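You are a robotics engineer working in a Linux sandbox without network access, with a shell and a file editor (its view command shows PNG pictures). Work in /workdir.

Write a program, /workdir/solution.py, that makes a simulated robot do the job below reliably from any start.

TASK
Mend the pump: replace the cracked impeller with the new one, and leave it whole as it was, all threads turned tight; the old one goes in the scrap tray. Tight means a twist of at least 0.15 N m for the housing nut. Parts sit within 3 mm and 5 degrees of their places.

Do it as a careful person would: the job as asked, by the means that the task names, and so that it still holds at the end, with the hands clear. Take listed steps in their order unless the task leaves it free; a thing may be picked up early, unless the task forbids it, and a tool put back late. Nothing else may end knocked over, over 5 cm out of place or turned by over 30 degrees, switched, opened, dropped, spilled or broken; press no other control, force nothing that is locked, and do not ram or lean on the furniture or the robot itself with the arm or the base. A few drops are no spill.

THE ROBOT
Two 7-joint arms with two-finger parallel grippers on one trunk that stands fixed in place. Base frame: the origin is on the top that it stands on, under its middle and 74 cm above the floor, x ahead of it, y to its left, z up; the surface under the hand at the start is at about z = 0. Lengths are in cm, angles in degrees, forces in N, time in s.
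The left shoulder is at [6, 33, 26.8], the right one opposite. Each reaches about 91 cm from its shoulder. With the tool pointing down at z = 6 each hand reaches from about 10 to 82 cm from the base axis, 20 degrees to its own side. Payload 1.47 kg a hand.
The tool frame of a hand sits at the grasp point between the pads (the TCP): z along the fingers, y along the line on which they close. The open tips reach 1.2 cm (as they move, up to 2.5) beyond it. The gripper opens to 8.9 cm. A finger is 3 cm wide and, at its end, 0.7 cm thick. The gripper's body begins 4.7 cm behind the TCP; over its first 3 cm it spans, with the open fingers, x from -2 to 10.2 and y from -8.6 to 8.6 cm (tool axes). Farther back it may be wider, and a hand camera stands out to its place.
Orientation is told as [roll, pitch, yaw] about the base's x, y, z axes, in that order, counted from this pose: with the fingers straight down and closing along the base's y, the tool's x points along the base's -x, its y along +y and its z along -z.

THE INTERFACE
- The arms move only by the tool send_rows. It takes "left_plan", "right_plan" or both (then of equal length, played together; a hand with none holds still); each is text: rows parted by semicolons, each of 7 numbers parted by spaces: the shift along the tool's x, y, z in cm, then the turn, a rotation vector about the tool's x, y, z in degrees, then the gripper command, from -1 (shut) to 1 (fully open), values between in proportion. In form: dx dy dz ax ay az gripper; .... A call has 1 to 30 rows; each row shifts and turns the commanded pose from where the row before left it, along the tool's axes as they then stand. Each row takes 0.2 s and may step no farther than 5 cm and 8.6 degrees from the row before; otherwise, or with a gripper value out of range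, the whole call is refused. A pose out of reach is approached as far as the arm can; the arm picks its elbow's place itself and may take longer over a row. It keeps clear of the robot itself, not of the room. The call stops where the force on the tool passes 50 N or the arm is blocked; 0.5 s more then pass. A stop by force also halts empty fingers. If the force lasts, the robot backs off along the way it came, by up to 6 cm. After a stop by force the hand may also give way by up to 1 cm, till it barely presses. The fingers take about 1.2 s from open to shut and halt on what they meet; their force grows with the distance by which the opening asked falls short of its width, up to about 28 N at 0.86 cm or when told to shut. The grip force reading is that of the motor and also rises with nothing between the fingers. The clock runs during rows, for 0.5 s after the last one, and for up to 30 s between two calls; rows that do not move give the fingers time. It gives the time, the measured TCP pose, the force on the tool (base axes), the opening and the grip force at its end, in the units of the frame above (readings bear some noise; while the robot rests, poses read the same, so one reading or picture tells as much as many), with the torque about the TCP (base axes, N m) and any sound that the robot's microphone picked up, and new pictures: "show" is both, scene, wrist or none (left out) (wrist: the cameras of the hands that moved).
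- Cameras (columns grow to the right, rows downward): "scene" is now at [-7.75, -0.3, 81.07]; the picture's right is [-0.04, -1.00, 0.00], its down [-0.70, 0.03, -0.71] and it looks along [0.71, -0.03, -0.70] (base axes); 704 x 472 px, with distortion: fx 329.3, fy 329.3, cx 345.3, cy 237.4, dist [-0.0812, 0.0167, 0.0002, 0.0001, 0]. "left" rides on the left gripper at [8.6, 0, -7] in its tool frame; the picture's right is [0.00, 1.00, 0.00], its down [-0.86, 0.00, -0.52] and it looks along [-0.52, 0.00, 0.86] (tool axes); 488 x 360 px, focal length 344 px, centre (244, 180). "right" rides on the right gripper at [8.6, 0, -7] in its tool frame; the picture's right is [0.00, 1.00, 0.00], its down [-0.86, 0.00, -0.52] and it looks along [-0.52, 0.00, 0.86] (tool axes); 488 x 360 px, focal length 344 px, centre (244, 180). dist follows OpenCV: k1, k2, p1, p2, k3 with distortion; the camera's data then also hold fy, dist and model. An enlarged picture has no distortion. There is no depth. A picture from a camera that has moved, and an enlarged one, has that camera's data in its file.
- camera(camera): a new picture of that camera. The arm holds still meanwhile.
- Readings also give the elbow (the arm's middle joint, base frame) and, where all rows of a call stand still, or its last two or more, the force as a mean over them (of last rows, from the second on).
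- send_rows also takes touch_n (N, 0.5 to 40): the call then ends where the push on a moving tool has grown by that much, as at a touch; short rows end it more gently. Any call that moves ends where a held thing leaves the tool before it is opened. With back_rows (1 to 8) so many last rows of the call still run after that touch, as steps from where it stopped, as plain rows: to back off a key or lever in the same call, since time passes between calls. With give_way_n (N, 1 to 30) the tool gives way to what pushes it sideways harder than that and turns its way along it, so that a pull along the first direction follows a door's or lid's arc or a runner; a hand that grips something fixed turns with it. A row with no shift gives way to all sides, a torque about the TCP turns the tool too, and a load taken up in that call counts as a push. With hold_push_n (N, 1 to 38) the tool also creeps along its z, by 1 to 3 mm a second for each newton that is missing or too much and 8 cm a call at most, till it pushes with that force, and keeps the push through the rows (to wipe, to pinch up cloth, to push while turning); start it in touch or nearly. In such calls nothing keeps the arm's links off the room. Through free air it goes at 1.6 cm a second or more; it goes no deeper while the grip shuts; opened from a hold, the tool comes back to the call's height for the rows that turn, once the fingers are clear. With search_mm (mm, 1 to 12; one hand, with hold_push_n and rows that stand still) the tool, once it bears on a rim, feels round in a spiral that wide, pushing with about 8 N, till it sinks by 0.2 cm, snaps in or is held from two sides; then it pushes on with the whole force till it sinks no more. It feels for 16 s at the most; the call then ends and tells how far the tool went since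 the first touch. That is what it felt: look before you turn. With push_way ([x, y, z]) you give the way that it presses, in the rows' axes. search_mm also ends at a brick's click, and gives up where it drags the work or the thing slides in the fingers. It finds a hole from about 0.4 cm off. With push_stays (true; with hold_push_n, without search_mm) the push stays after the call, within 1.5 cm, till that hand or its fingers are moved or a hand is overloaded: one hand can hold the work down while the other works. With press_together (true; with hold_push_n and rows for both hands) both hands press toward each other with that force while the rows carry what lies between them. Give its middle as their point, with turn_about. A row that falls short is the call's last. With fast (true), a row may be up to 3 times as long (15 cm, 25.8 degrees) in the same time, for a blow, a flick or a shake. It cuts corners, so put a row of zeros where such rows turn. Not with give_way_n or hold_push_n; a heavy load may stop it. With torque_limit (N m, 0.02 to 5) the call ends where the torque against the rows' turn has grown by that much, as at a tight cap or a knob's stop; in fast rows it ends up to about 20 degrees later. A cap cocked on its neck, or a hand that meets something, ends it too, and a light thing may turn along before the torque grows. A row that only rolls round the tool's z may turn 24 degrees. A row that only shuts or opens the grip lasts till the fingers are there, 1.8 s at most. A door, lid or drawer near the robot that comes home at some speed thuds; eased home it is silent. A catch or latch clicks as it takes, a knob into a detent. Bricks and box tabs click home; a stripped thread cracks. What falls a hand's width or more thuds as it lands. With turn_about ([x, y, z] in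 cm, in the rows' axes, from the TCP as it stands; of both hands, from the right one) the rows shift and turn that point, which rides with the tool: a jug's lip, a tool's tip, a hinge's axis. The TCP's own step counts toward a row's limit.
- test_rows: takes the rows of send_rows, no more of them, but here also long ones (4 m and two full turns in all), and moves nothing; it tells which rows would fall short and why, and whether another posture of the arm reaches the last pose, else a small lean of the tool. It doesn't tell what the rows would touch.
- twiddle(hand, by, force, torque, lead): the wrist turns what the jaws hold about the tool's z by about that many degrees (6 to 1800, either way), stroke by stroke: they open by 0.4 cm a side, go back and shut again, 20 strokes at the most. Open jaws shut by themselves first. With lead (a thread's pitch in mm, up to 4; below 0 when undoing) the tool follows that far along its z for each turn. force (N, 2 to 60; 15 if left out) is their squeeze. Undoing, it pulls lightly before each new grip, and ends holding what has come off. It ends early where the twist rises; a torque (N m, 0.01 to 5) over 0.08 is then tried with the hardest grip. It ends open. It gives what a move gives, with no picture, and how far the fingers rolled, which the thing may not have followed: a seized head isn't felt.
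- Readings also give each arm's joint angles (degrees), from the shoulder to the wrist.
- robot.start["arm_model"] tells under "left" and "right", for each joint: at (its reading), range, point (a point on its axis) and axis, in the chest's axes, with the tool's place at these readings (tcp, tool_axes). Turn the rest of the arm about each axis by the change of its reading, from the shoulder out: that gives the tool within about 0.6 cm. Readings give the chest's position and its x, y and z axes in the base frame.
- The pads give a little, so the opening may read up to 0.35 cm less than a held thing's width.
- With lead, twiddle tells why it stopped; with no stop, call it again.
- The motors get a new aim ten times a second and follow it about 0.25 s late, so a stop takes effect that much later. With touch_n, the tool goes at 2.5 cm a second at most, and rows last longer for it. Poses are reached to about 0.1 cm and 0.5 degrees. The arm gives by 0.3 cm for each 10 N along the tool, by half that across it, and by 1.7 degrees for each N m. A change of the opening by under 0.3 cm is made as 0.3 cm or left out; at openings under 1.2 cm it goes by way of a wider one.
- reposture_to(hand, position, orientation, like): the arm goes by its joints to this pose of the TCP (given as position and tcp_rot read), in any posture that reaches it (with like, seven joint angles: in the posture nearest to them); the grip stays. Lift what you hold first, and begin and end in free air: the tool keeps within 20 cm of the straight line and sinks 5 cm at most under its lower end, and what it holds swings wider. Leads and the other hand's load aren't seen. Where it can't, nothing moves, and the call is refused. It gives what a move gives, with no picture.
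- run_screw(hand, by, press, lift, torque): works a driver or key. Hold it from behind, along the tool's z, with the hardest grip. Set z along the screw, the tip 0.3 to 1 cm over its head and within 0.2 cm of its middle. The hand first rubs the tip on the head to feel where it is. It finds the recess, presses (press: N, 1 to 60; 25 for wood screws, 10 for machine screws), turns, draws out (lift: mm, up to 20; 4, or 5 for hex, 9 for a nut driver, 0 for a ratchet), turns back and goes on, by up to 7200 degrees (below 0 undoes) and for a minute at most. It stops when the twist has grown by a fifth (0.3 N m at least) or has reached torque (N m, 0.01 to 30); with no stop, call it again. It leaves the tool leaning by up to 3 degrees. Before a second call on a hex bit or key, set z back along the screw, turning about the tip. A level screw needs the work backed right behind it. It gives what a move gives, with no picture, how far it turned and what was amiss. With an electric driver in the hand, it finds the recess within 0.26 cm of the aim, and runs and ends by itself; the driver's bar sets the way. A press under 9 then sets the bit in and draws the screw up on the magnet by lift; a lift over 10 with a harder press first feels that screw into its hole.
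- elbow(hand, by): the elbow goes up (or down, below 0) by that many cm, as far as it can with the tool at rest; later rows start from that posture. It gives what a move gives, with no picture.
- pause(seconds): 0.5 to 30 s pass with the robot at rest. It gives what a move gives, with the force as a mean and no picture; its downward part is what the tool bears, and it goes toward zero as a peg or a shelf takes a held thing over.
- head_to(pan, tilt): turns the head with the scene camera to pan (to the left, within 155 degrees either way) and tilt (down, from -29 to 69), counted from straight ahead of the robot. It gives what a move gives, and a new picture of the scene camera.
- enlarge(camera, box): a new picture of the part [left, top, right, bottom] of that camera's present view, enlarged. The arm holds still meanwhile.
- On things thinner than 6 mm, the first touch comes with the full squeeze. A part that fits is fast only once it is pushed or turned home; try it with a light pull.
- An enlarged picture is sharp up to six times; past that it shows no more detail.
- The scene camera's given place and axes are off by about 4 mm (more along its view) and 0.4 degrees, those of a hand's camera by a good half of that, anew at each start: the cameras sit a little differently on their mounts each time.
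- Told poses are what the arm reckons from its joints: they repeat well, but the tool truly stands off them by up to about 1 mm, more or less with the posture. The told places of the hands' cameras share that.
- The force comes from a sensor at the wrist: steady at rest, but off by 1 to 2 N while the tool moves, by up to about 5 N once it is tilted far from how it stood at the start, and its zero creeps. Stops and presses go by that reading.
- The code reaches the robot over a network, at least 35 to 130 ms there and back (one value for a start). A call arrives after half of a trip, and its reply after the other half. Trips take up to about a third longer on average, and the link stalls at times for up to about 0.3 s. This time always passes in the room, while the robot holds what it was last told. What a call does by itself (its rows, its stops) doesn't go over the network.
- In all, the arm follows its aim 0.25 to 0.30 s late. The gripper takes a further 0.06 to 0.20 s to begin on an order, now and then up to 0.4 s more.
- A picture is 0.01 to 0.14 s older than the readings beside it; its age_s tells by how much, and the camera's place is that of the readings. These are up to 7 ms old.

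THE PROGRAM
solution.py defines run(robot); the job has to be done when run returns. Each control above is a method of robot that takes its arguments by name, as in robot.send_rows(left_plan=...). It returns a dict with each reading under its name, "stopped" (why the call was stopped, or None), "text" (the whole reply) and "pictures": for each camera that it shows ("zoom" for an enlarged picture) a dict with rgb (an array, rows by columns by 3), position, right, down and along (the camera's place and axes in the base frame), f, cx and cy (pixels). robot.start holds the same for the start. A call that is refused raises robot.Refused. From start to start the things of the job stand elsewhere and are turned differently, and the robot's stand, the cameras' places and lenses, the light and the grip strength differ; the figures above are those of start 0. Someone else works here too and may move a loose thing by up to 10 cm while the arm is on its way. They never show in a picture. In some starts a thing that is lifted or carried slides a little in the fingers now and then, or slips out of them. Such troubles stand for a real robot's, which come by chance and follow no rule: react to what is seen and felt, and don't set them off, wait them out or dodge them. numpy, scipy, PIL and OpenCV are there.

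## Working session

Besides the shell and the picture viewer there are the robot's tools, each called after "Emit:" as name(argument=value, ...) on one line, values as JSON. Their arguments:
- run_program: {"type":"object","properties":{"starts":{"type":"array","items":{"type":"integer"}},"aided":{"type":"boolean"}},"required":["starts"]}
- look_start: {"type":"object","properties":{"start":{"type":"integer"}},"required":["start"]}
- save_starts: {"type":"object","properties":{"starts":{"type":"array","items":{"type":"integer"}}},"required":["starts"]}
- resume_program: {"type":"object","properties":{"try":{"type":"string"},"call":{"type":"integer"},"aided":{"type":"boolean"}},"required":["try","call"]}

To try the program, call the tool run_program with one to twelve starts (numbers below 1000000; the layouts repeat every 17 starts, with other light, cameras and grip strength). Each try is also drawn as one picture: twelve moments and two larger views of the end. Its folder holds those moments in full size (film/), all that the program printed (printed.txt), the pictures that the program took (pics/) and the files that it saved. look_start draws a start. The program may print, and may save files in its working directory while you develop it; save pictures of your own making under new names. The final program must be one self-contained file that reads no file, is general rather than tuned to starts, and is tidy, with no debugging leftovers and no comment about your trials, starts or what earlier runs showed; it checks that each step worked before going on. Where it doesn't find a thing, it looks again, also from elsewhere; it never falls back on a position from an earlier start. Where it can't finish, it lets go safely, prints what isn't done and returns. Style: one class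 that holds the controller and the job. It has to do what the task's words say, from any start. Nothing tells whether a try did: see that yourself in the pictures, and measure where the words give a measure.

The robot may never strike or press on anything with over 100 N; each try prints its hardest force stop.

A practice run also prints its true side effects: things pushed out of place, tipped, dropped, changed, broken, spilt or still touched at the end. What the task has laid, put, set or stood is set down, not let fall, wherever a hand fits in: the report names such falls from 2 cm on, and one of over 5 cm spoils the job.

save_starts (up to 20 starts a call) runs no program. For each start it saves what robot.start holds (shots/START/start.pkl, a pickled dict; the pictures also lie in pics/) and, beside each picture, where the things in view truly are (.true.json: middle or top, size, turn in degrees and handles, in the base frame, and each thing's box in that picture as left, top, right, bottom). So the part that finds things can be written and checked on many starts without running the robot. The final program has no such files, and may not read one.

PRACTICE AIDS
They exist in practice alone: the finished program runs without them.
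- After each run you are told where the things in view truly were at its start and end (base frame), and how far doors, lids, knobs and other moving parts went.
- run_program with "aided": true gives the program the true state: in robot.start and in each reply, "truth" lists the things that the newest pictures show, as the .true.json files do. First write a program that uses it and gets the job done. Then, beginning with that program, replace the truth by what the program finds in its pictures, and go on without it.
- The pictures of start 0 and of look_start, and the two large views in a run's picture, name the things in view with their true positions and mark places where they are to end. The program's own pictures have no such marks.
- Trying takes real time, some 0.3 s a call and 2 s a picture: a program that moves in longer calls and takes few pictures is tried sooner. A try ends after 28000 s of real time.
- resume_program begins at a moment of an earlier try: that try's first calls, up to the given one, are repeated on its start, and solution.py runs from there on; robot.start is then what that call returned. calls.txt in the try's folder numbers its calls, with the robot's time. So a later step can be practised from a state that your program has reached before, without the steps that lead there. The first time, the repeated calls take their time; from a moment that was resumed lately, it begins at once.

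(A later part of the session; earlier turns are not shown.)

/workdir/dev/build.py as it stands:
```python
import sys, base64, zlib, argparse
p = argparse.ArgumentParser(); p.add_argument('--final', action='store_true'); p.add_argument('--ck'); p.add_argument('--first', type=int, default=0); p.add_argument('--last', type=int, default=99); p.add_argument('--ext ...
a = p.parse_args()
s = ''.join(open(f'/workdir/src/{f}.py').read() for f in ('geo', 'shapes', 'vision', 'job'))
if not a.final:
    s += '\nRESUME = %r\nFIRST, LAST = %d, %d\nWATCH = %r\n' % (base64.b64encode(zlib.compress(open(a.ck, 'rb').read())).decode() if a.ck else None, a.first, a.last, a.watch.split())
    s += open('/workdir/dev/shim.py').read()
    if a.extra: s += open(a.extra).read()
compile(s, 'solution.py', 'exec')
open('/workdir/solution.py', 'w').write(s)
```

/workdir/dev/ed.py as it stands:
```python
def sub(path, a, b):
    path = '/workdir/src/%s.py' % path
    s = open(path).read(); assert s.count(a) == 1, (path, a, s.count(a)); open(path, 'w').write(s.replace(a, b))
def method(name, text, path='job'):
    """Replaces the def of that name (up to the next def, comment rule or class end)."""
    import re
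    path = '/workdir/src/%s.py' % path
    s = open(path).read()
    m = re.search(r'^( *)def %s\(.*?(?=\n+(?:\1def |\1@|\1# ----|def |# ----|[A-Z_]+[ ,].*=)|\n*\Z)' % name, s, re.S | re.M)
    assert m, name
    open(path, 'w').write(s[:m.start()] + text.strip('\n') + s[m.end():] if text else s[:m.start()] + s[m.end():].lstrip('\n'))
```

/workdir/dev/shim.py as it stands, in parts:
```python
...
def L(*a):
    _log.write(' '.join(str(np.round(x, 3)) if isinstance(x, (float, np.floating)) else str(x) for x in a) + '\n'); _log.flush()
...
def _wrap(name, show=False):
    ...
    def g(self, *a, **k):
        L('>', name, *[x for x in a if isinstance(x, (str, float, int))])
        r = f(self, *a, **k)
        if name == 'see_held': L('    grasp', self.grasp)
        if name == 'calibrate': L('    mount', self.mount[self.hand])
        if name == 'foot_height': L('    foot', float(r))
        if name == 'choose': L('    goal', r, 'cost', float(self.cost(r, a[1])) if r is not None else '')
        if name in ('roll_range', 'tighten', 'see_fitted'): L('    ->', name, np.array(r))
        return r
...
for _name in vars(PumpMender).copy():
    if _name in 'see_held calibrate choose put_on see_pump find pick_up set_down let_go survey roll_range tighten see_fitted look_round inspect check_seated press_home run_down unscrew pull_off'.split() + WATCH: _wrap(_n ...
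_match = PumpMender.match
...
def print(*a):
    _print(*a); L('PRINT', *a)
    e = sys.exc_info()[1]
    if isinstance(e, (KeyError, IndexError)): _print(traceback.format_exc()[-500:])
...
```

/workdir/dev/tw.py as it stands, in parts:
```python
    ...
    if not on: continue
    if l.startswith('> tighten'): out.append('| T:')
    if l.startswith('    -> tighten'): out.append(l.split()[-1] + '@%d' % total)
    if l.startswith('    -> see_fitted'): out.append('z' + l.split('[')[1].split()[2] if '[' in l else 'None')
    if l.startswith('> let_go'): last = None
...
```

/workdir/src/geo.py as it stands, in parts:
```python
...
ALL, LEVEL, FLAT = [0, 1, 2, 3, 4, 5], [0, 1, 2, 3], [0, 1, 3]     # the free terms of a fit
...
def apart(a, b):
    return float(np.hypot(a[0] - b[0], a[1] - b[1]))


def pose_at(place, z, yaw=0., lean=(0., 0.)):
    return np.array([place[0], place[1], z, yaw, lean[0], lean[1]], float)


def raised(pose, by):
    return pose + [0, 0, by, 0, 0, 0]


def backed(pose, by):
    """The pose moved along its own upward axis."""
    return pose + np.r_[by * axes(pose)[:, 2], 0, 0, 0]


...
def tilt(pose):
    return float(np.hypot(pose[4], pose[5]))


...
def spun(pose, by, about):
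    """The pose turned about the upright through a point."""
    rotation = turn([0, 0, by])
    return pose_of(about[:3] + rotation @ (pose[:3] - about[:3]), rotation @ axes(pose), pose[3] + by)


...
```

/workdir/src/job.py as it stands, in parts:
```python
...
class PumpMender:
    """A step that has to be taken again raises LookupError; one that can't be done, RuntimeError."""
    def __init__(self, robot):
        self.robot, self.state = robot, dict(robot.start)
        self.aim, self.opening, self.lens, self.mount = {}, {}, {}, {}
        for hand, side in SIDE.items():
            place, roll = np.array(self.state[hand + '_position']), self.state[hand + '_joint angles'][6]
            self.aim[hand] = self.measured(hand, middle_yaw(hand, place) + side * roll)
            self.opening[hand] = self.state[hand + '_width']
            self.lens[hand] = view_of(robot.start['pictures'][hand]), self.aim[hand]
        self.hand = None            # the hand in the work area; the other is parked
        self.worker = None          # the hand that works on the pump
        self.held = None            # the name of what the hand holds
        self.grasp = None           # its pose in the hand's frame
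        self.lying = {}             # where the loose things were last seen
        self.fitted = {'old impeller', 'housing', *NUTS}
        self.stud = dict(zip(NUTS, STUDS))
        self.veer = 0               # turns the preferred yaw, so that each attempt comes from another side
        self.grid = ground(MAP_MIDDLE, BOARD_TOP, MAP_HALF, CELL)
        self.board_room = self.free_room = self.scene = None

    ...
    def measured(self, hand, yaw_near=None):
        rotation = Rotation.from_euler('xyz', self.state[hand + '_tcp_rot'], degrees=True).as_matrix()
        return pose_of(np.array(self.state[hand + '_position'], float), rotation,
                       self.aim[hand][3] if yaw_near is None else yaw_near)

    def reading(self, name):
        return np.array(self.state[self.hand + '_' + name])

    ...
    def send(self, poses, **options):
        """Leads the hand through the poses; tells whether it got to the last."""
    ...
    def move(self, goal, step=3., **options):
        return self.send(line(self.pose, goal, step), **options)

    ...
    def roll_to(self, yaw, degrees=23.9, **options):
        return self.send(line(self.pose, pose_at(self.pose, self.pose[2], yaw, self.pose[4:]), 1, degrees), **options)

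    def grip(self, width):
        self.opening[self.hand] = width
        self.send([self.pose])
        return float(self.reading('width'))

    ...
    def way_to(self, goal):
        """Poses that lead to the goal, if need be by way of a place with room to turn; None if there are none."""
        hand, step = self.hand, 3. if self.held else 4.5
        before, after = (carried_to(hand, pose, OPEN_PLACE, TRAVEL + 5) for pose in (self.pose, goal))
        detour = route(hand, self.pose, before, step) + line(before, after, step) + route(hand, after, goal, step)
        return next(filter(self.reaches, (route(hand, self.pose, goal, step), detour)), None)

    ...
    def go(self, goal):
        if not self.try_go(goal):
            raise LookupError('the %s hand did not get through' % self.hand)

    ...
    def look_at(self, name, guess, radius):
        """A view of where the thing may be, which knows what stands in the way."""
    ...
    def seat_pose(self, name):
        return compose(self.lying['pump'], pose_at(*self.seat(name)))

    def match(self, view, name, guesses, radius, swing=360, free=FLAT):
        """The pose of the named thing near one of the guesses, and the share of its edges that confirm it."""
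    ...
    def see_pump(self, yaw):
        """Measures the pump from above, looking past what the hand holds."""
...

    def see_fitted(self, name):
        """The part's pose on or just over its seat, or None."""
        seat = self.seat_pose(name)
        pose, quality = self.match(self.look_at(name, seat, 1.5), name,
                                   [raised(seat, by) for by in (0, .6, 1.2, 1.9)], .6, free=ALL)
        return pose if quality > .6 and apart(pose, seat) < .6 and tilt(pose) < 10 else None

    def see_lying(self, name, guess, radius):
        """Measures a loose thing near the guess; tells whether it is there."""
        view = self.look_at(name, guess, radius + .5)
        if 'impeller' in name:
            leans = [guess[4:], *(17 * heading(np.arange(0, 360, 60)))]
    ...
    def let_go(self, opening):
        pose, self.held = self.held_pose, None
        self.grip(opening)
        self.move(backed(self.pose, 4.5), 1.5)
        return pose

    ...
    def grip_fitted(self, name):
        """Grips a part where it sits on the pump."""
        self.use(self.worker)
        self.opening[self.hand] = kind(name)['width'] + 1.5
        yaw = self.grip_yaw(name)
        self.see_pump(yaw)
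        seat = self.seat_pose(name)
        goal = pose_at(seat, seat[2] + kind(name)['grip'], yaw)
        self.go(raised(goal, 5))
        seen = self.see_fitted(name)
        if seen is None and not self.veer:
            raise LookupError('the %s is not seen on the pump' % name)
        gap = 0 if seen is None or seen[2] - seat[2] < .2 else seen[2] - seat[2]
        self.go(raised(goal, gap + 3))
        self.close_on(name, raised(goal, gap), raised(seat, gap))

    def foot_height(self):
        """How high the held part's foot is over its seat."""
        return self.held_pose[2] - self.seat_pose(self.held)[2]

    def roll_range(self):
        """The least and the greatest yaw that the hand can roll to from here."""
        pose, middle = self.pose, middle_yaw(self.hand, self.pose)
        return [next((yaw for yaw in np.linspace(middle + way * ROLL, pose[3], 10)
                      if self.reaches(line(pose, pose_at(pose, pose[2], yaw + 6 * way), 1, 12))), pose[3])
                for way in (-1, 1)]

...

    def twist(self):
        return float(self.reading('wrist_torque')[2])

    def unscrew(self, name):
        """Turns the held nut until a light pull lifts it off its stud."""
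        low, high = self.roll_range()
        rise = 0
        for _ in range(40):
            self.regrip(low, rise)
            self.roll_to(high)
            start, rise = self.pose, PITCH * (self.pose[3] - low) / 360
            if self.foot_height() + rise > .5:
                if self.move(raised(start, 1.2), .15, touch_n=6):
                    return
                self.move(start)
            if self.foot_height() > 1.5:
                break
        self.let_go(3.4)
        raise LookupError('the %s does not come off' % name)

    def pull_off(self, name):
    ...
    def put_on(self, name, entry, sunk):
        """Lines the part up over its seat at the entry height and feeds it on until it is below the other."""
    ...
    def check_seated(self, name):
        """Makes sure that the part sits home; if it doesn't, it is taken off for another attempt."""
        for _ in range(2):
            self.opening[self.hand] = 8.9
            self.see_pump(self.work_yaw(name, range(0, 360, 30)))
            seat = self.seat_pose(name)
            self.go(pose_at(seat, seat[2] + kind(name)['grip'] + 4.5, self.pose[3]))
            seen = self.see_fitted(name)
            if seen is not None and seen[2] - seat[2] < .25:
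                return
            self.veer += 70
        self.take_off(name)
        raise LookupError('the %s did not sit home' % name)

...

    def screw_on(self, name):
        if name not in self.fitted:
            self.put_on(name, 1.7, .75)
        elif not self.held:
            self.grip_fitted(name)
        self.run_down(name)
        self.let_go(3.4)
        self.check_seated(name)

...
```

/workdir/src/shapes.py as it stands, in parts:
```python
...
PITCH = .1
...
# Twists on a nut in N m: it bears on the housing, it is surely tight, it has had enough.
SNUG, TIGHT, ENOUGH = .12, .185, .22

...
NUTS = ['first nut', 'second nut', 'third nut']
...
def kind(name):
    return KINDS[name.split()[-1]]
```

```bash
cd /workdir && ls runs/020_start0 runs/020_start0/film shots | head -60; cat shots/0/pics/000_scene.true.json 2>/dev/null | head -c 2500
```

```text
runs/020_start0:
calls.txt
ck00.pkl
ck01.pkl
ck02.pkl
ck03.pkl
ck04.pkl
ck05.pkl
ck06.pkl
ck07.pkl
ck08.pkl
ck09.pkl
ck10.pkl
ck11.pkl
film
film.png
fits.pkl
log.txt
pics
printed.txt
solution.py

runs/020_start0/film:
00_0s.png
01_52s.png
02_96s.png
03_176s.png
04_280s.png
05_430s.png
06_627s.png
07_775s.png
08_955s.png
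09_1239s.png
10_1522s.png
11_1794s.png

shots:
0
1
10
11
12
13
14
15
16
2
3
4
5
6
7
8
9
{"time_s": 0.0, "things": [{"name": "impeller", "centre": [75.0, 12.6, 1.9], "size": [5.0, 5.0, 2.2], "yaw": -99.0, "tilt": 19, "foot_top_z": [-0.1, 3.8], "box": [292, 228, 307, 239]}, {"name": "pump housing", "centre": [60.0, -2.2, 9.9], "size": [9.8, 8.7, 4.8], "yaw": -180.0, "tilt": 0, "foot_top_z": [7.5, 12.3], "box": [328, 235, 358, 259]}, {"name": "housing nut", "centre": [60.0, -5.6, 11.5], "size": [2.3, 2.3, 1.9], "yaw": -180.0, "tilt": 0, "foot_top_z": [10.6, 12.5], "box": [351, 237, 359, 247]}, {"name": "housing nut", "centre": [64.0, 1.3, 11.5], "size": [2.3, 2.3, 1.9], "yaw": -180.0, "tilt": 0, "foot_top_z": [10.6, 12.5], "box": [327, 228, 335, 237]}, {"name": "housing nut", "centre": [56.0, 1.3, 11.5], "size": [2.3, 2.3, 1.9], "yaw": -180.0, "tilt": 0, "foot_top_z": [10.6, 12.5], "box": [327, 247, 335, 257]}, {"name": "scrap tray", "top": [81.5, -9.0, 1.3], "size": [12.4, 10.4], "yaw": 180.0}, {"name": "striped t-shirt", "centre": [47.0, -31.8, 3.9], "corners": [[53.8, -22.5, 1.4], [38.5, -28.0, 1.4], [40.2, -42.7, 0.8], [57.0, -34.7, 1.0]], "top_z": 13.1, "own_corners": [[46.5, -39.9, 0.6], [44.7, -32.3, 0.5], [56.8, -30.2, 0.5], [39.7, -37.9, 0.7]], "lies_open": 0.17, "neck": [52.3, -22.8, 0.5], "box": [417, 260, 489, 321]}, {"name": "white washing basket", "centre": [48.0, -32.7, 4.5], "size": [29.0, 21.5, 9.0], "yaw": 180.0, "tilt": 0, "foot_top_z": [0.0, 9.0], "box": [405, 238, 507, 339]}, {"name": "water pump body", "centre": [60.0, -1.0, 6.4], "size": [16.0, 13.0, 10.9], "yaw": 180.0, "tilt": 0, "foot_top_z": [0.9, 11.8], "box": [319, 244, 363, 287]}, {"name": "water pump kit board", "centre": [60.0, -3.0, 0.5], "size": [62.0, 30.0, 0.9], "yaw": 180.0, "tilt": 0, "foot_top_z":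 [0.0, 0.9], "box": [292, 203, 410, 362]}]}
```

```bash
cd /workdir && grep -n "== step" runs/020_start0/log.txt; ls runs/021_start0/pics | tail -5; sed -n '/== step 3/,/== step 4/p' runs/020_start0/log.txt | cut -c1-170 | head -40
```

```text
1:== step 0 find the kit call 0 clock 0.0
24:== step 1 take off the first nut call 27 clock 33.6
108:== step 2 take off the second nut call 102 clock 155.7
199:== step 3 take off the third nut call 183 clock 280.1
284:== step 4 take off the housing call 258 clock 399.8
323:== step 5 put the old impeller in the scrap tray call 287 clock 435.8
370:== step 6 fit the new impeller call 321 clock 475.4
503:== step 7 put the housing back call 434 clock 615.7
595:== step 8 screw the first nut tight call 507 clock 706.4
1093:== step 9 screw the second nut tight call 969 clock 1263.8
1416:== step 10 screw the third nut tight call 1260 clock 1596.6
1592:== step 11 take the hands clear call 1412 clock 1788.0
600_zoom.png
631_zoom.json
631_zoom.png
634_zoom.json
634_zoom.png
== step 3 take off the third nut call 183 clock 280.1
> choose pump -145.561 0.0
    goal [  56.02    1.3    13.7  -149.93    0.      0.  ] cost 0.0
> see_pump -149.933
   186 send 285.9 r [57.36, -2.47, 21.93] [0.2, 0.0, -149.6] F [-0.1, -0.1, 0.0] Tz 0.01 w 3.8 j7 -18.5   
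    TRUTH housing nut [46.0, -0.9, 1.9] t0 y-5.0
    match 15 pump r 2 [ 59.94  -0.96   0.9  -89.86   0.     0.  ] q 0.89 moved [-0.07  0.04  0.  ] 0.2s
   189 send 288.0 r [55.9, 1.35, 18.74] [-0.3, 0.2, -150.1] F [-0.4, -0.2, -0.1] Tz 0.0 w 3.8 j7 -14.9   
> see_fitted third nut
    match 16 third nut r 0.6 [ 55.86   1.27  10.41 -87.88   0.95  -0.14] q 0.99 moved [-0.09 -0.05 -0.19] 0.0s
    -> see_fitted [ 55.86   1.27  10.41 -87.88   0.95  -0.14]
   192 send 289.4 r [55.97, 1.33, 16.69] [0.2, 0.0, -150.1] F [-0.1, 0.1, 0.1] Tz 0.01 w 3.8 j7 -16.0   
   193 send 291.1 r [56.01, 1.25, 13.95] [0.1, 0.0, -150.2] F [-0.2, 0.0, 0.1] Tz 0.01 w 3.8 j7 -16.8  {'touch_n': 6} 
   194 send 292.1 r [55.99, 1.31, 13.75] [0.1, 0.0, -150.2] F [-0.4, 0.0, 0.2] Tz 0.01 w 3.8 j7 -16.8  {'touch_n': 6} 
   195 send 293.6 r [55.98, 1.31, 13.75] [0.1, 0.0, -150.2] F [0.0, 0.4, 0.2] Tz -0.01 w 2.21 j7 -16.8   
> unscrew third nut
> roll_range
    -> roll_range [-290.5   -0.5]
   198 send 294.9 r [55.98, 1.31, 13.75] [0.1, 0.0, -149.7] F [-0.4, -0.1, 0.1] Tz 0.01 w 3.2 j7 -17.3   
   199 send 295.7 r [55.98, 1.31, 13.74] [0.1, 0.0, -149.7] F [-0.2, -0.1, 0.1] Tz 0.01 w 3.2 j7 -17.3   
   200 send 297.5 r [55.92, 1.31, 13.76] [-0.1, 0.0, 69.1] F [-0.2, 0.1, 0.1] Tz 0.0 w 3.2 j7 115.4   
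   201 send 298.8 r [55.91, 1.3, 13.74] [0.0, 0.0, 69.4] F [0.0, 0.0, 0.0] Tz 0.0 w 3.2 j7 115.1   
   202 send 300.2 r [55.97, 1.26, 13.74] [-0.1, 0.0, 69.3] F [2.2, -0.5, -0.2] Tz -0.02 w 2.13 j7 115.1 foot -0.01  
   203 send 303.4 r [55.96, 1.33, 13.82] [0.0, -0.1, -0.3] F [-0.1, -1.6, 2.9] Tz -0.01 w 2.13 j7 -155.7 foot 0.07  
   204 send 304.6 r [56.0, 1.34, 13.68] [0.0, 0.0, -0.4] F [-0.1, 0.0, 0.1] Tz 0.01 w 3.17 j7 -155.6   
   205 send 305.4 r [56.0, 1.35, 13.8] [0.0, 0.0, -0.4] F [-0.3, -0.1, 0.1] Tz 0.01 w 3.17 j7 -155.6   
   206 send 308.6 r [55.99, 1.24, 13.84] [0.1, 0.0, 69.3] F [-0.4, -0.4, 0.0] Tz 0.0 w 3.17 j7 115.1   
   207 send 309.9 r [55.98, 1.28, 13.85] [0.1, 0.0, 69.6] F [-0.6, 0.2, 0.0] Tz 0.0 w 3.17 j7 114.8   
   208 send 311.3 r [55.99, 1.28, 13.84] [0.1, 0.0, 69.6] F [-0.1, 0.1, 0.1] Tz 0.0 w 2.29 j7 114.8 foot 0.09  
   209 send 314.5 r [55.96, 1.32, 13.92] [-0.1, -0.1, -0.3] F [-0.5, -1.8, 3.1] Tz -0.01 w 2.29 j7 -155.6 foot 0.17  
   210 send 315.9 r [55.95, 1.33, 13.79] [-0.1, 0.3, -0.4] F [0.0, 0.0, 0.0] Tz 0.0 w 3.2 j7 -155.6   
   211 send 316.7 r [55.96, 1.32, 13.94] [-0.1, 0.2, -0.5] F [-0.3, -0.1, -0.1] Tz 0.0 w 3.2 j7 -155.5   
   212 send 319.9 r [55.92, 1.32, 13.89] [-0.1, -0.1, 69.4] F [-0.4, 0.1, -0.2] Tz -0.01 w 3.2 j7 114.9   
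   213 send 321.2 r [55.93, 1.28, 13.87] [0.0, -0.1, 69.6] F [-0.4, -0.1, 0.0] Tz 0.0 w 3.2 j7 114.7   
   214 send 322.6 r [55.98, 1.25, 13.88] [-0.1, -0.1, 69.6] F [1.2, -0.3, -0.2] Tz -0.02 w 2.21 j7 114.7 foot 0.13  
   215 send 325.8 r [55.95, 1.31, 13.94] [0.1, 0.0, -0.4] F [-0.8, -0.6, 2.2] Tz -0.03 w 2.16 j7 -155.8 foot 0.19  
   216 send 327.0 r [55.94, 1.28, 13.9] [0.0, 0.0, -0.4] F [-0.2, -0.1, -0.4] Tz 0.0 w 3.17 j7 -155.8   
   217 send 327.8 r [55.94, 1.28, 14.01] [0.0, 0.0, -0.4] F [-0.2, 0.1, -0.1] Tz 0.0 w 3.17 j7 -155.8   
   218 send 331.1 r [55.99, 1.39, 13.96] [-0.1, -0.2, 69.2] F [-0.1, 0.2, 0.0] Tz 0.0 w 3.17 j7 115.2   
   219 send 332.3 r [55.99, 1.35, 13.97] [-0.1, -0.2, 69.5] F [-0.5, 0.1, 0.1] Tz 0.0 w 3.17 j7 114.9   
```

```bash
cd /workdir && cat > dev/x3.py <<'EOF'
def peek(m, name):
    seat = m.seat_pose(name)
    view = m.look_at('housing', m.seat_pose('housing'), 1.5)
    t = m.state['truth']; t = t['things'] if isinstance(t, dict) else t
    nut = min((x for x in t if x['name'] == 'housing nut'), key=lambda x: apart(x['centre'], seat))
    h = [x for x in t if x['name'] == 'pump housing']
    pose, q = m.match(view, 'housing', [m.seat_pose('housing')], .6, 10, ALL)
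    return 'nut %s t%s y%s | housing %s t%s | lean %s' % (nut['foot_top_z'], nut['tilt'], nut['yaw'], h and h[0]['foot_top_z'], h and h[0]['tilt'], pose[4:])
def trace(m, by, step, limit=9):
    ts = []; y0 = m.pose[3]
    for y in np.arange(step, abs(by) + .1, step):
        m.roll_to(y0 + np.sign(by) * y); ts.append('%d' % round(100 * m.twist()))
        if abs(m.twist()) > limit: break
    return '%+d: %s' % (m.pose[3] - y0, ' '.join(ts))
def DRIVE(m):
    name = 'third nut'
    m.grip_fitted(name)
    mid = m.pose[3]
    def show(tag):
        m.held = None; m.grip(3.2); print(tag, '->', peek(m, name)); m.roll_to(mid); m.held = name; m.grip(0)
    show('start')
    show(trace(m, -60, 3, .2))
    show(trace(m, 90, 3))
    show(trace(m, -120, 3, .2))
    show(trace(m, -60, 3, .24))
    show(trace(m, -90, 5))
    show(trace(m, -90, 5))
    show(trace(m, 90, 3))
    show(trace(m, 90, 6))
EOF
python3 dev/build.py --ck runs/020_start0/ck03.pkl --extra dev/x3.py
```

```text
(no output)
```

Emit:
resume_program(try="020_start0", call=183, aided=true)

```text
start 0: the program ran to its end; ended at 490 s after 239 calls; force stops 0; side effects: seapump nut2 is still touched; picture: runs/023_start0/film.png
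truly, at the start (base frame, cm): impeller middle [75.0, 12.6, 1.9], turned -99.0 degrees; pump housing middle [60.0, -2.2, 9.9], turned -180.0 degrees; housing nut middle [60.0, -5.6, 11.5], turned -180.0 degrees; housing nut middle [64.0, 1.3, 11.5], turned -180.0 degrees; housing nut middle [56.0, 1.3, 11.5], turned -180.0 degrees; scrap tray top [81.5, -9.0, 1.3], turned 180.0 degrees; striped t-shirt middle [47.0, -31.8, 3.9], its own corners (two of the hem, then the upper outer ends) [[46.5, -39.9, 0.6], [44.7, -32.3, 0.5], [56.8, -30.2, 0.5], [39.7, -37.9, 0.7]], the middle of its top edge [52.3, -22.8, 0.5], 17% lying open; white washing basket middle [48.0, -32.7, 4.5], turned 180.0 degrees; water pump body middle [60.0, -1.0, 6.4], turned 180.0 degrees; water pump kit board middle [60.0, -3.0, 0.5], turned 180.0 degrees
truly, at the end (base frame, cm): impeller middle [75.0, 12.8, 1.8], turned -100.0 degrees; pump housing middle [60.0, -2.1, 9.9], turned 180.0 degrees; housing nut middle [63.9, -13.0, 1.9], turned -123.0 degrees; housing nut middle [46.0, -0.9, 1.9], turned -5.0 degrees; housing nut middle [56.0, 1.4, 11.5], turned -173.0 degrees; scrap tray top [81.5, -9.0, 1.3], turned 180.0 degrees; water pump body middle [60.0, -0.9, 6.4], turned 180.0 degrees; water pump kit board middle [60.0, -3.0, 0.5], turned 180.0 degrees; scrap tray middle [81.5, -9.0, 2.3], turned 180.0 degrees; striped t-shirt middle [47.0, -31.8, 3.9], its own corners (two of the hem, then the upper outer ends) [[46.5, -39.9, 0.6], [44.7, -32.3, 0.5], [56.8, -30.2, 0.5], [39.7, -37.9, 0.7]], the middle of its top edge [52.3, -22.8, 0.5], 17% lying open; white washing basket middle [48.0, -32.7, 4.5], turned 180.0 degrees
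start -> nut [10.6, 12.5] t0 y-180.0 | housing [7.5, 12.3] t0 | lean [ 0.08 -0.04]
-60: 3 3 2 1 4 4 2 5 2 5 4 2 2 4 3 4 5 5 4 6 -> nut [10.6, 12.5] t0 y127.0 | housing [7.4, 12.5] t1 | lean [-0.37 -1.1 ]
+90: -3 -2 -3 -3 -3 -4 -3 -4 -2 -3 -3 -3 -3 -3 -3 -3 -4 -3 -3 -3 -3 -2 -2 -2 -2 -2 -2 -2 -3 -2 -> nut [10.6, 12.5] t0 y-143.0 | housing [7.5, 12.3] t0 | lean [0.43 0.32]
-120: 1 2 2 1 1 2 2 3 2 3 3 0 4 3 1 5 3 1 3 4 0 -1 4 2 1 3 3 4 3 2 4 4 3 2 4 4 0 4 5 6 -> nut [10.6, 12.5] t0 y111.0 | housing [7.4, 12.5] t1 | lean [-0.5  -1.35]
-60: 8 7 7 8 9 10 12 14 14 17 16 17 15 16 16 12 11 8 8 4 -> nut [10.6, 12.5] t0 y72.0 | housing [7.4, 12.6] t2 | lean [-0.9  -1.54]
-90: 13 10 5 1 -2 14 17 18 22 26 20 21 18 23 15 14 7 4 -> nut [10.6, 12.5] t0 y44.0 | housing [7.4, 12.6] t2 | lean [-1.66 -1.71]
-90: -6 17 19 27 21 19 19 16 12 6 -2 8 27 29 24 21 21 17 -> nut [10.6, 12.5] t0 y30.0 | housing [7.4, 12.7] t2 | lean [-1.7  -1.53]
+90: -7 -7 -6 -5 -4 1 6 -10 -15 -15 -15 -11 -11 -10 -12 -8 -6 -6 -4 -6 -11 -5 -4 -3 -3 -4 -2 -3 -3 -3 -> nut [10.6, 12.5] t0 y96.0 | housing [7.4, 12.7] t2 | lean [-1.   -1.42]
+90: -4 -3 -3 -3 -2 -3 -2 -3 -2 -3 -4 -3 -3 -3 -2 -> nut [10.6, 12.5] t0 y-174.0 | housing [7.5, 12.3] t0 | lean [0.37 0.27]
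end 490.0
```

```bash
cd /workdir && python3 - <<'EOF'
s = open('dev/x3.py').read()
head = s[:s.index('def DRIVE')]
open('dev/xh.py', 'w').write(head)
open('dev/x4.py', 'w').write(head + '''
def DRIVE(m):
    for rnd in range(2):
      for name in NUTS:
        m.grip_fitted(name)
        mid = m.pose[3]
        def show(tag):
            m.held = None; m.grip(3.2); print(name, tag, '->', peek(m, name)); m.roll_to(mid); m.held = name; m.grip(0)
        show(trace(m, -60, 4))
        show(trace(m, -60, 4))
        m.let_go(3.4)
    for name in NUTS:
        m.grip_fitted(name)
        mid = m.pose[3]
        show(trace(m, 88, 4))
        show(trace(m, 88, 4))
        m.let_go(3.4)
''')
EOF
python3 dev/build.py --ck runs/020_start0/ck01.pkl --extra dev/x4.py
```

```text
(no output)
```

Emit:
resume_program(try="020_start0", call=27, aided=true)

```text
start 0: the program ran to its end; ended at 483 s after 510 calls; force stops 0; side effects: none; picture: runs/024_start0/film.png
truly, at the start (base frame, cm): impeller middle [75.0, 12.6, 1.9], turned -99.0 degrees; pump housing middle [60.0, -2.2, 9.9], turned -180.0 degrees; housing nut middle [60.0, -5.6, 11.5], turned -180.0 degrees; housing nut middle [64.0, 1.3, 11.5], turned -180.0 degrees; housing nut middle [56.0, 1.3, 11.5], turned -180.0 degrees; scrap tray top [81.5, -9.0, 1.3], turned 180.0 degrees; striped t-shirt middle [47.0, -31.8, 3.9], its own corners (two of the hem, then the upper outer ends) [[46.5, -39.9, 0.6], [44.7, -32.3, 0.5], [56.8, -30.2, 0.5], [39.7, -37.9, 0.7]], the middle of its top edge [52.3, -22.8, 0.5], 17% lying open; white washing basket middle [48.0, -32.7, 4.5], turned 180.0 degrees; water pump body middle [60.0, -1.0, 6.4], turned 180.0 degrees; water pump kit board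 middle [60.0, -3.0, 0.5], turned 180.0 degrees
truly, at the end (base frame, cm): impeller middle [75.0, 12.8, 1.8], turned -100.0 degrees; pump housing middle [59.9, -2.1, 9.9], turned 180.0 degrees; housing nut middle [59.9, -5.6, 11.5], turned 162.0 degrees; housing nut middle [64.0, 1.3, 11.6], turned -40.0 degrees; housing nut middle [56.0, 1.4, 11.6], turned -38.0 degrees; scrap tray top [81.5, -9.0, 1.3], turned 180.0 degrees; water pump body middle [60.0, -0.9, 6.4], turned 180.0 degrees; water pump kit board middle [60.0, -3.0, 0.5], turned 180.0 degrees; scrap tray middle [81.5, -9.0, 2.3], turned 180.0 degrees; striped t-shirt middle [47.0, -31.8, 3.9], its own corners (two of the hem, then the upper outer ends) [[46.5, -39.9, 0.6], [44.7, -32.3, 0.5], [56.8, -30.2, 0.5], [39.7, -37.9, 0.7]], the middle of its top edge [52.3, -22.8, 0.5], 17% lying open; white washing basket middle [48.0, -32.7, 4.5], turned 180.0 degrees
t [10.6, 12.5] t0 y159.0 | housing [7.5, 12.3] t0 | lean [-0.07 -0.09]
first nut -60: 20 17 11 6 1 -6 17 37 35 29 21 22 14 10 7 -> nut [10.6, 12.5] t0 y158.0 | housing [7.5, 12.3] t0 | lean [-0.25 -0.17]
second nut -60: -9 17 22 33 37 38 31 29 29 19 15 14 10 9 3 -> nut [10.6, 12.5] t0 y163.0 | housing [7.5, 12.3] t0 | lean [-0.39  0.42]
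second nut -60: 15 11 7 2 -9 20 45 31 31 19 23 18 10 5 5 -> nut [10.6, 12.5] t0 y163.0 | housing [7.5, 12.3] t0 | lean [-0.42  0.51]
third nut -60: -6 16 26 29 38 44 36 35 26 23 17 14 14 8 3 -> nut [10.6, 12.5] t0 y163.0 | housing [7.5, 12.3] t0 | lean [0.41 0.36]
third nut -60: 15 12 5 3 -7 21 44 26 32 26 24 14 11 9 5 -> nut [10.6, 12.5] t0 y163.0 | housing [7.5, 12.3] t0 | lean [0.48 0.23]
first nut -60: 21 16 14 6 3 -2 8 32 33 34 27 23 19 13 9 -> nut [10.6, 12.5] t0 y157.0 | housing [7.5, 12.3] t0 | lean [ 0.11 -0.17]
first nut -60: 23 17 14 10 5 1 7 27 33 29 27 26 21 12 13 -> nut [10.6, 12.5] t0 y156.0 | housing [7.5, 12.3] t0 | lean [0.42 0.06]
second nut -60: 18 11 7 1 -4 15 38 33 27 26 24 20 13 9 5 -> nut [10.6, 12.5] t0 y162.0 | housing [7.5, 12.3] t0 | lean [-0.39  0.22]
second nut -60: 18 13 6 2 -3 8 35 36 23 29 23 17 15 10 5 -> nut [10.6, 12.5] t0 y161.0 | housing [7.5, 12.3] t0 | lean [-0.42 -0.05]
third nut -60: 15 13 5 1 -7 17 35 36 29 24 21 19 14 6 6 -> nut [10.6, 12.5] t0 y162.0 | housing [7.5, 12.3] t0 | lean [0.48 0.39]
third nut -60: 11 9 8 5 -2 12 35 32 28 26 23 10 12 10 4 -> nut [10.6, 12.5] t0 y161.0 | housing [7.5, 12.3] t0 | lean [0.52 0.16]
first nut +88: -4 1 3 -31 -37 -28 -25 -21 -15 -14 -9 -5 -2 7 -17 -37 -32 -29 -26 -20 -17 -12 -> nut [10.6, 12.5] t0 y159.0 | housing [7.5, 12.3] t0 | lean [-0.25 -0.35]
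first nut +88: -4 -1 6 -16 -34 -31 -28 -27 -22 -14 -15 -8 -4 2 6 -25 -32 -34 -23 -24 -20 -14 -> nut [10.6, 12.5] t0 y162.0 | housing [7.5, 12.3] t0 | lean [-0.12 -0.39]
second nut +88: -9 -7 0 6 -26 -43 -38 -32 -19 -17 -7 -10 -8 -6 -3 -1 -2 -2 -2 1 -1 -2 -> nut [10.6, 12.5] t0 y-133.0 | housing [7.5, 12.3] t0 | lean [0.42 0.41]
second nut +88: -2 -1 -2 -1 -1 -1 0 -2 -2 -1 -2 -2 0 -2 -2 -1 -2 -1 -2 -1 -1 0 -> nut [10.6, 12.5] t0 y-41.0 | housing [7.5, 12.3] t0 | lean [0.68 0.75]
third nut +88: -8 5 2 4 -26 -40 -35 -29 -23 -15 -11 -12 -12 -6 -8 -6 -5 -4 -4 -4 1 -4 -> nut [10.6, 12.5] t0 y-132.0 | housing [7.5, 12.3] t0 | lean [0.63 0.4 ]
third nut +88: -3 -1 -5 -1 -4 -3 -2 3 -2 -2 -2 -2 -2 -1 -1 -3 -2 -3 -1 -1 -3 -3 -> nut [10.6, 12.5] t0 y-42.0 | housing [7.5, 12.3] t0 | lean [0.91 0.57]
end 483.3
```

```bash
cd /workdir && grep -o "torque_limit': [0-9.]*" runs/020_start0/log.txt runs/020_start14/log.txt runs/022_start0/log.txt | sort | uniq -c; grep -ho "\['[^]]*\]$" runs/024_start0/log.txt runs/023_start0/log.txt runs/022_start0/log.txt | sed 's/[0-9.]\+/N/g' | sort | uniq -c | sort -rn | head; head -3 runs/024_start0/printed.txt | cut -c1-200; sed -n '/== step 8/,/== step 9/p' runs/022_start0/log.txt | grep -A14 "search_mm" | cut -c1-260 | head -24
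```

```text
     34 runs/020_start0/log.txt:torque_limit': 0.2
     35 runs/020_start14/log.txt:torque_limit': 0.2
     30 runs/022_start0/log.txt:torque_limit': 0.2
      7 ['stopped in row N (right hand): the torque grew by the amount asked; the commanded pose is now the measured one']
      3 ['stopped in row N (right hand): TOUCH']
first nut -60: -7 15 18 25 29 38 39 41 34 27 18 21 14 13 8 -> nut [10.6, 12.5] t0 y159.0 | housing [7.5, 12.3] t0 | lean [-0.07 -0.09]
first nut -60: 20 17 11 6 1 -6 17 37 35 29 21 22 14 10 7 -> nut [10.6, 12.5] t0 y158.0 | housing [7.5, 12.3] t0 | lean [-0.25 -0.17]
second nut -60: -9 17 22 33 37 38 31 29 29 19 15 14 10 9 3 -> nut [10.6, 12.5] t0 y163.0 | housing [7.5, 12.3] t0 | lean [-0.39  0.42]
   30 send 746.2 r [59.9, -5.64, 14.19] [0.0, 0.6, -151.0] F [-1.7, -1.2, 8.4] Tz 0.01 w 2.13 j7 -9.2 foot 0.50 {'hold_push_n': 5, 'search_mm': 3} ['the right tool went since the first touch: [-0.1, -0.06, -0.03]']
> run_down first nut
> roll_range
    -> roll_range [-298.09   -8.09]
   33 send 747.2 r [59.94, -5.66, 14.19] [-0.1, 0.7, -148.4] F [-0.2, -1.5, 8.1] Tz -0.01 w 2.13 j7 -11.8 foot 0.50 {'torque_limit': 0.2} 
   34 send 751.6 r [59.9, -5.66, 14.15] [0.1, 0.6, 62.1] F [-2.2, -1.6, 8.3] Tz 0.02 w 2.13 j7 127.8 foot 0.46 {'torque_limit': 0.2} 
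   35 send 753.3 r [59.9, -5.67, 14.14] [0.1, 0.6, 62.2] F [0.1, 0.0, 0.2] Tz 0.0 w 3.17 j7 127.9   
   36 send 754.2 r [59.82, -5.51, 13.55] [0.3, 0.2, 62.2] F [0.0, -0.6, 0.4] Tz 0.0 w 3.17 j7 127.5   
   37 send 757.4 r [59.82, -5.43, 13.55] [-0.4, 0.4, -7.6] F [0.0, -0.2, 0.0] Tz -0.01 w 3.17 j7 -142.1   
   38 send 758.6 r [59.84, -5.62, 13.54] [-0.5, 0.4, -7.8] F [-1.4, -2.4, 0.5] Tz -0.01 w 2.29 j7 -142.0 foot -0.15  
   39 send 763.0 r [59.89, -5.67, 13.47] [0.1, 0.4, 61.9] F [1.7, -3.9, 0.0] Tz 0.01 w 2.29 j7 128.0 foot -0.23 {'torque_limit': 0.2} 
   40 send 764.7 r [59.89, -5.66, 13.47] [0.2, 0.4, 61.7] F [-0.1, -0.1, 0.1] Tz 0.0 w 3.17 j7 128.2   
   41 send 765.5 r [59.89, -5.48, 13.47] [0.2, 0.4, 62.2] F [0.0, -0.1, 0.0] Tz 0.0 w 3.17 j7 127.9   
   42 send 769.0 r [59.87, -5.56, 13.53] [-0.4, 0.5, -7.8] F [0.1, 0.2, 0.5] Tz 0.0 w 3.17 j7 -141.9   
   43 send 770.4 r [59.87, -5.61, 13.51] [-0.4, 0.5, -7.9] F [-1.1, -2.7, 0.6] Tz 0.01 w 2.13 j7 -141.8 foot -0.18  
```

```bash
cd /workdir && cat > /tmp/e.py <<'EOF'
exec(open('/workdir/dev/ed.py').read())
sub('shapes', "SNUG, TIGHT, ENOUGH = .12, .185, .22", "SNUG, TIGHT, ENOUGH = .11, .2, .25")
method('try_go', '''
    def anchor(self):
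        """Takes the free hand to be where it reads, so that the next move makes up for the difference."""
        self.aim[self.hand] = self.pose + .7 * (self.measured(self.hand) - self.pose)

    def try_go(self, goal):
        poses = self.way_to(goal)
        if not poses or not self.send(poses):
            return False
        self.anchor()
        return True
''')
method('regrip', '''
    def regrip(self, yaw, height):
        """Rolls the opened fingers to the yaw and grips anew the nut, which is that high over its seat."""
        name, self.held = self.held, None
        seat, grip = self.seat_pose(name), kind(name)['grip']
        self.grip(3.2)
        self.anchor()
        self.move(pose_at(seat, seat[2] + height + grip, self.pose[3]))
        self.roll_to(yaw)
        self.idle_twist = self.reading('wrist_torque')[2]
        self.held, self.grasp = name, pose_at((0, 0), -grip)
        self.grip(0)
''')
method('twist', '''
    def twist(self):
        return float(self.reading('wrist_torque')[2] - self.idle_twist)
''')
method('unscrew', '''
    def unscrew(self, name):
        """Turns the held nut until a light pull lifts it off its stud."""
        (low, high), height = self.roll_range(), self.foot_height()
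        for _ in range(40):
            self.regrip(low, height)
            self.roll_to(high)
            start, height = self.pose, height + PITCH * (self.pose[3] - low) / 360
            if height > .5:
                if self.move(raised(start, 1.2), .15, touch_n=6):
                    return
                self.move(start)
            if height > 1.3:
                break
        self.let_go(3.4)
        raise LookupError('the %s does not come off' % name)
''')
method('run_down', '''
    def start_thread(self):
        """Turns the nut that has just been put on, about its own axis and before it is let go."""
        (low, high), axis = self.roll_range(), self.held_pose
        for yaw in (min(high, max(self.pose[3], low + 150)), low):
            by = yaw - self.pose[3]
            self.send([spun(self.pose, part, axis) for part in np.linspace(0, by, int(abs(by) / 8) + 2)[1:]],
                      torque_limit=TIGHT)

    def run_down(self, name, least, enough):
        """Turns the held nut down until it takes enough twist, or the least that will do."""
        (low, high), height = self.roll_range(), max(0, self.foot_height())
        for _ in range(25):
            self.regrip(high, height)
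            self.move(raised(self.pose, -.05))
            free = self.roll_to(low, 16, torque_limit=SNUG) and self.twist() < SNUG
            height = max(0, height - PITCH * (high - self.pose[3]) / 360)
            if not free and self.feel_twist(low, high, height, enough) > least:
                return
        self.let_go(3.4)
        raise LookupError('the %s does not get tight' % name)
''')
method('tighten', '''
    def feel_twist(self, low, high, height, enough):
        """Turns the nut on in small steps until the twist is enough; gives the greatest twist."""
        self.regrip(high, height)
        most = 0
        for yaw in np.arange(high - 6, max(low, high - 110), -6):
            self.roll_to(yaw)
            most = max(most, self.twist())
            if most > enough:
                break
        return most

    def ease(self, by):
        """Turns the held nut back."""
        low, high = self.roll_range()
        strokes = int(np.ceil(by / max(high - low, 30)))
        for _ in range(strokes):
            self.regrip(low, 0)
            self.roll_to(low + by / strokes)
''')
method('screw_on', '''
    def screw_on(self, name, slack=0):
        """Screws the nut tight, or leaves it slack by that angle: a nut that is tight too early tips the housing."""
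        if name not in self.fitted:
            self.put_on(name, 1.7, .75)
            self.start_thread()
        elif not self.held:
            self.grip_fitted(name)
        if slack:
            self.run_down(name, SNUG, SNUG)
            self.ease(slack)
        else:
            self.run_down(name, TIGHT, ENOUGH)
        self.let_go(3.4)
        self.check_seated(name)
''')
sub('job', """            + [('screw the %s tight' % name, self.screw_on, name) for name in NUTS] \\
""", """            + [('run the %s down' % name, self.screw_on, name, slack) for name, slack in zip(NUTS, (220, 70))] \\
            + [('screw the %s tight' % name, self.screw_on, name) for name in NUTS[::-1]] \\
            + [('check that the %s is still tight' % name, self.screw_on, name) for name in NUTS[:0:-1]] \\
""")
sub('job', "        self.veer = 0 ", "        self.idle_twist = 0.        # the torque that the open hand reads\n        self.veer = 0 ")
method('see_fitted', '''
    def see_fitted(self, name):
        """How high over its seat the part is seen; None if it is not on or just over it."""
        seat = self.seat_pose(name)
        view = self.look_at(name, seat, 1.5)
        pose, quality = self.match(view, name, [raised(seat, by) for by in (0, .6, 1.2, 1.9)], .6, free=ALL)
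        if quality > .6 and apart(pose, seat) < .6 and tilt(pose) < 10:
            ray = backed(pose, kind(name)['height'])[:3] - view['eye']
            return float(pose[2] - seat[2] + ray[2] * (ray[:2] @ (seat - pose)[:2]) / (ray[:2] @ ray[:2] + 10))
        return None
''')
sub('job', "gap = 0 if seen is None or seen[2] - seat[2] < .2 else seen[2] - seat[2]", "gap = 0 if seen is None or seen < .2 else seen")
sub('job', "if seen is not None and seen[2] - seat[2] < .25:", "if seen is not None and seen < .25:")
EOF
python3 /tmp/e.py && sed -i "s/'roll_range', 'tighten', 'see_fitted'/'roll_range', 'feel_twist', 'see_fitted'/; s/roll_range tighten see_fitted/roll_range feel_twist ease see_fitted/" dev/shim.py && sed -i "s/> tighten/> feel_twist/; s/-> tighten/-> feel_twist/; s/out.append('z' + l.split('\[')\[1\].split()\[2\] if '\[' in l else 'None')/out.append('z' + l.split()[-1][:5])/; s/out.append(l.split()\[-1\] + '@%d' % total)/out.append(l.split()[-1][:4] + '@%d' % total)/" dev/tw.py && cat > dev/x2.py <<'EOF'
_cs = PumpMender.check_seated
def _c(self, name):
    _cs(self, name)
    self.see_pump(self.pose[3])
    view = self.look_at('housing', self.seat_pose('housing'), 1.5)
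    t = self.state.get('truth') or []; t = t['things'] if isinstance(t, dict) else t
    L('HOUSING', self.match(view, 'housing', [self.seat_pose('housing')], .6, 10, ALL)[0][4:], [(x['foot_top_z'][0], x['yaw']) for x in t if x['name'] == 'housing nut'])
PumpMender.check_seated = _c
EOF
sed -i 's/\[:70\]/[:110]/' dev/tw.py; python3 dev/build.py --ck runs/020_start0/ck08.pkl --first 8 --extra dev/x2.py
```

```text
(no output)
```

Emit:
resume_program(try="020_start0", call=507, aided=true)

```text
start 0: the program ran to its end; ended at 1304 s after 478 calls; force stops 0; side effects: none; picture: runs/025_start0/film.png
truly, at the start (base frame, cm): impeller middle [75.0, 12.6, 1.9], turned -99.0 degrees; pump housing middle [60.0, -2.2, 9.9], turned -180.0 degrees; housing nut middle [60.0, -5.6, 11.5], turned -180.0 degrees; housing nut middle [64.0, 1.3, 11.5], turned -180.0 degrees; housing nut middle [56.0, 1.3, 11.5], turned -180.0 degrees; scrap tray top [81.5, -9.0, 1.3], turned 180.0 degrees; striped t-shirt middle [47.0, -31.8, 3.9], its own corners (two of the hem, then the upper outer ends) [[46.5, -39.9, 0.6], [44.7, -32.3, 0.5], [56.8, -30.2, 0.5], [39.7, -37.9, 0.7]], the middle of its top edge [52.3, -22.8, 0.5], 17% lying open; white washing basket middle [48.0, -32.7, 4.5], turned 180.0 degrees; water pump body middle [60.0, -1.0, 6.4], turned 180.0 degrees; water pump kit board middle [60.0, -3.0, 0.5], turned 180.0 degrees
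truly, at the end (base frame, cm): pump housing middle [59.9, -2.1, 9.9], turned 180.0 degrees; housing nut middle [59.9, -5.6, 11.5], turned -143.0 degrees; housing nut middle [63.9, 1.3, 11.5], turned -144.0 degrees; housing nut middle [55.9, 1.3, 11.5], turned -39.0 degrees; cracked impeller middle [82.1, -8.9, 2.4], turned 117.0 degrees; scrap tray top [81.5, -9.0, 1.3], turned -180.0 degrees; blue enamel mug middle [33.4, -79.8, 16.0], turned -30.0 degrees; red enamel mug middle [15.5, -81.6, 16.0], turned -160.0 degrees; egg middle [55.0, -77.0, 14.1], turned 20.0 degrees; striped t-shirt middle [47.0, -31.8, 3.9], its own corners (two of the hem, then the upper outer ends) [[46.5, -39.9, 0.6], [44.7, -32.3, 0.5], [56.8, -30.2, 0.5], [39.7, -37.9, 0.7]], the middle of its top edge [52.3, -22.8, 0.5], 17% lying open; long gas lighter middle [-3.3, -75.0, 13.2], turned 0.0 degrees; white washing basket middle [48.0, -32.7, 4.5], turned 180.0 degrees
end 1303.8
```

```bash
cd /workdir && python3 dev/tw.py runs/025_start0 | cut -c1-600
```

```text
# runs/025_start0
<289 -2> <579 1> <870 -2> <1161 2> <1451 2> <1742 2> <2031 1> <2072 -6!> | T: 8 10 9 8 13 0.13@2101 z0.008
HOUSING [-0.25  1.13] [(10.6, -12.0), (0.9, -5.0), (0.9, -34.0)] : 
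== step 9 run the second nut down call 112 clock 860.1 : <2139 3> <293 3> <585 3> <878 1> <1170 2> <1463 0> <1756 3> <2048 -4!> | T: 12 18 0.16@2060 z-0.06
HOUSING [-1.61  1.38] [(10.6, -12.0), (10.6, -112.0), (0.9, -34.0)] : 
== step 10 screw the third nut tight call 215 clock 1007.3 : <1973 -9> <2124 3> <291 3> <581 3> <872 2> <1162 1> <1452 0> <1742 1> <2021 -7!> | T: 12 21 28 0.27@2039 z-0.03
HOUSING [-0.92 -2.1 ] [(10.6, -12.0), (10.6, -112.0), (10.6, -39.0)] : 
== step 11 screw the second nut tight call 313 clock 1150.4 : z-0.10 <11 -8!> | T: -4 21 27 0.26@28 z-0.08
HOUSING [-0.85 -2.12] [(10.6, -12.0), (10.6, -134.0), (10.6, -39.0)] : 
== step 12 screw the first nut tight call 353 clock 1186.0 : z-0.02 <123 -5!> | T: 11 17 21 35 0.33@146 z-0.00
HOUSING [-0.82 -2.15] [(10.6, -143.0), (10.6, -134.0), (10.6, -39.0)] : 
== step 13 check that the third nut is still tight call 394 clock 1225.4 : z-0.04 <19 7!> | T: 2 -5 32 0.32@36 z0.000
HOUSING [-0.9  -1.87] [(10.6, -143.0), (10.6, -134.0), (10.6, -39.0)] : 
== step 14 check that the second nut is still tight call 434 clock 1260.7 : z-0.04 <23 -25!> | T: 12 2 0 25 37 0.36@53 z-0.06
HOUSING [-0.8  -2.15] [(10.6, -143.0), (10.6, -144.0), (10.6, -39.0)] : 
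== step 15 take the hands clear call 476 clock 1297.6 : 
PRINT end 1303.8 : 
```

```bash
cd /workdir && grep "pump housing" runs/025_start0/log.txt | grep -o "pump housing [^;]*" | tail -5; cat > /tmp/e.py <<'EOF'
exec(open('/workdir/dev/ed.py').read())
sub('job', """            + [('check that the %s is still tight' % name, self.screw_on, name) for name in NUTS[:0:-1]] \\
""", "")
EOF
python3 /tmp/e.py && python3 dev/build.py
```

```text
pump housing [60.0, -2.1, 9.9] t0 y-179.0
pump housing [60.0, -2.1, 9.9] t0 y180.0
pump housing [60.0, -2.1, 9.9] t0 y-180.0
pump housing [59.9, -2.1, 9.9] t0 y-180.0
pump housing [59.9, -2.1, 9.9] t0 y180.0
```

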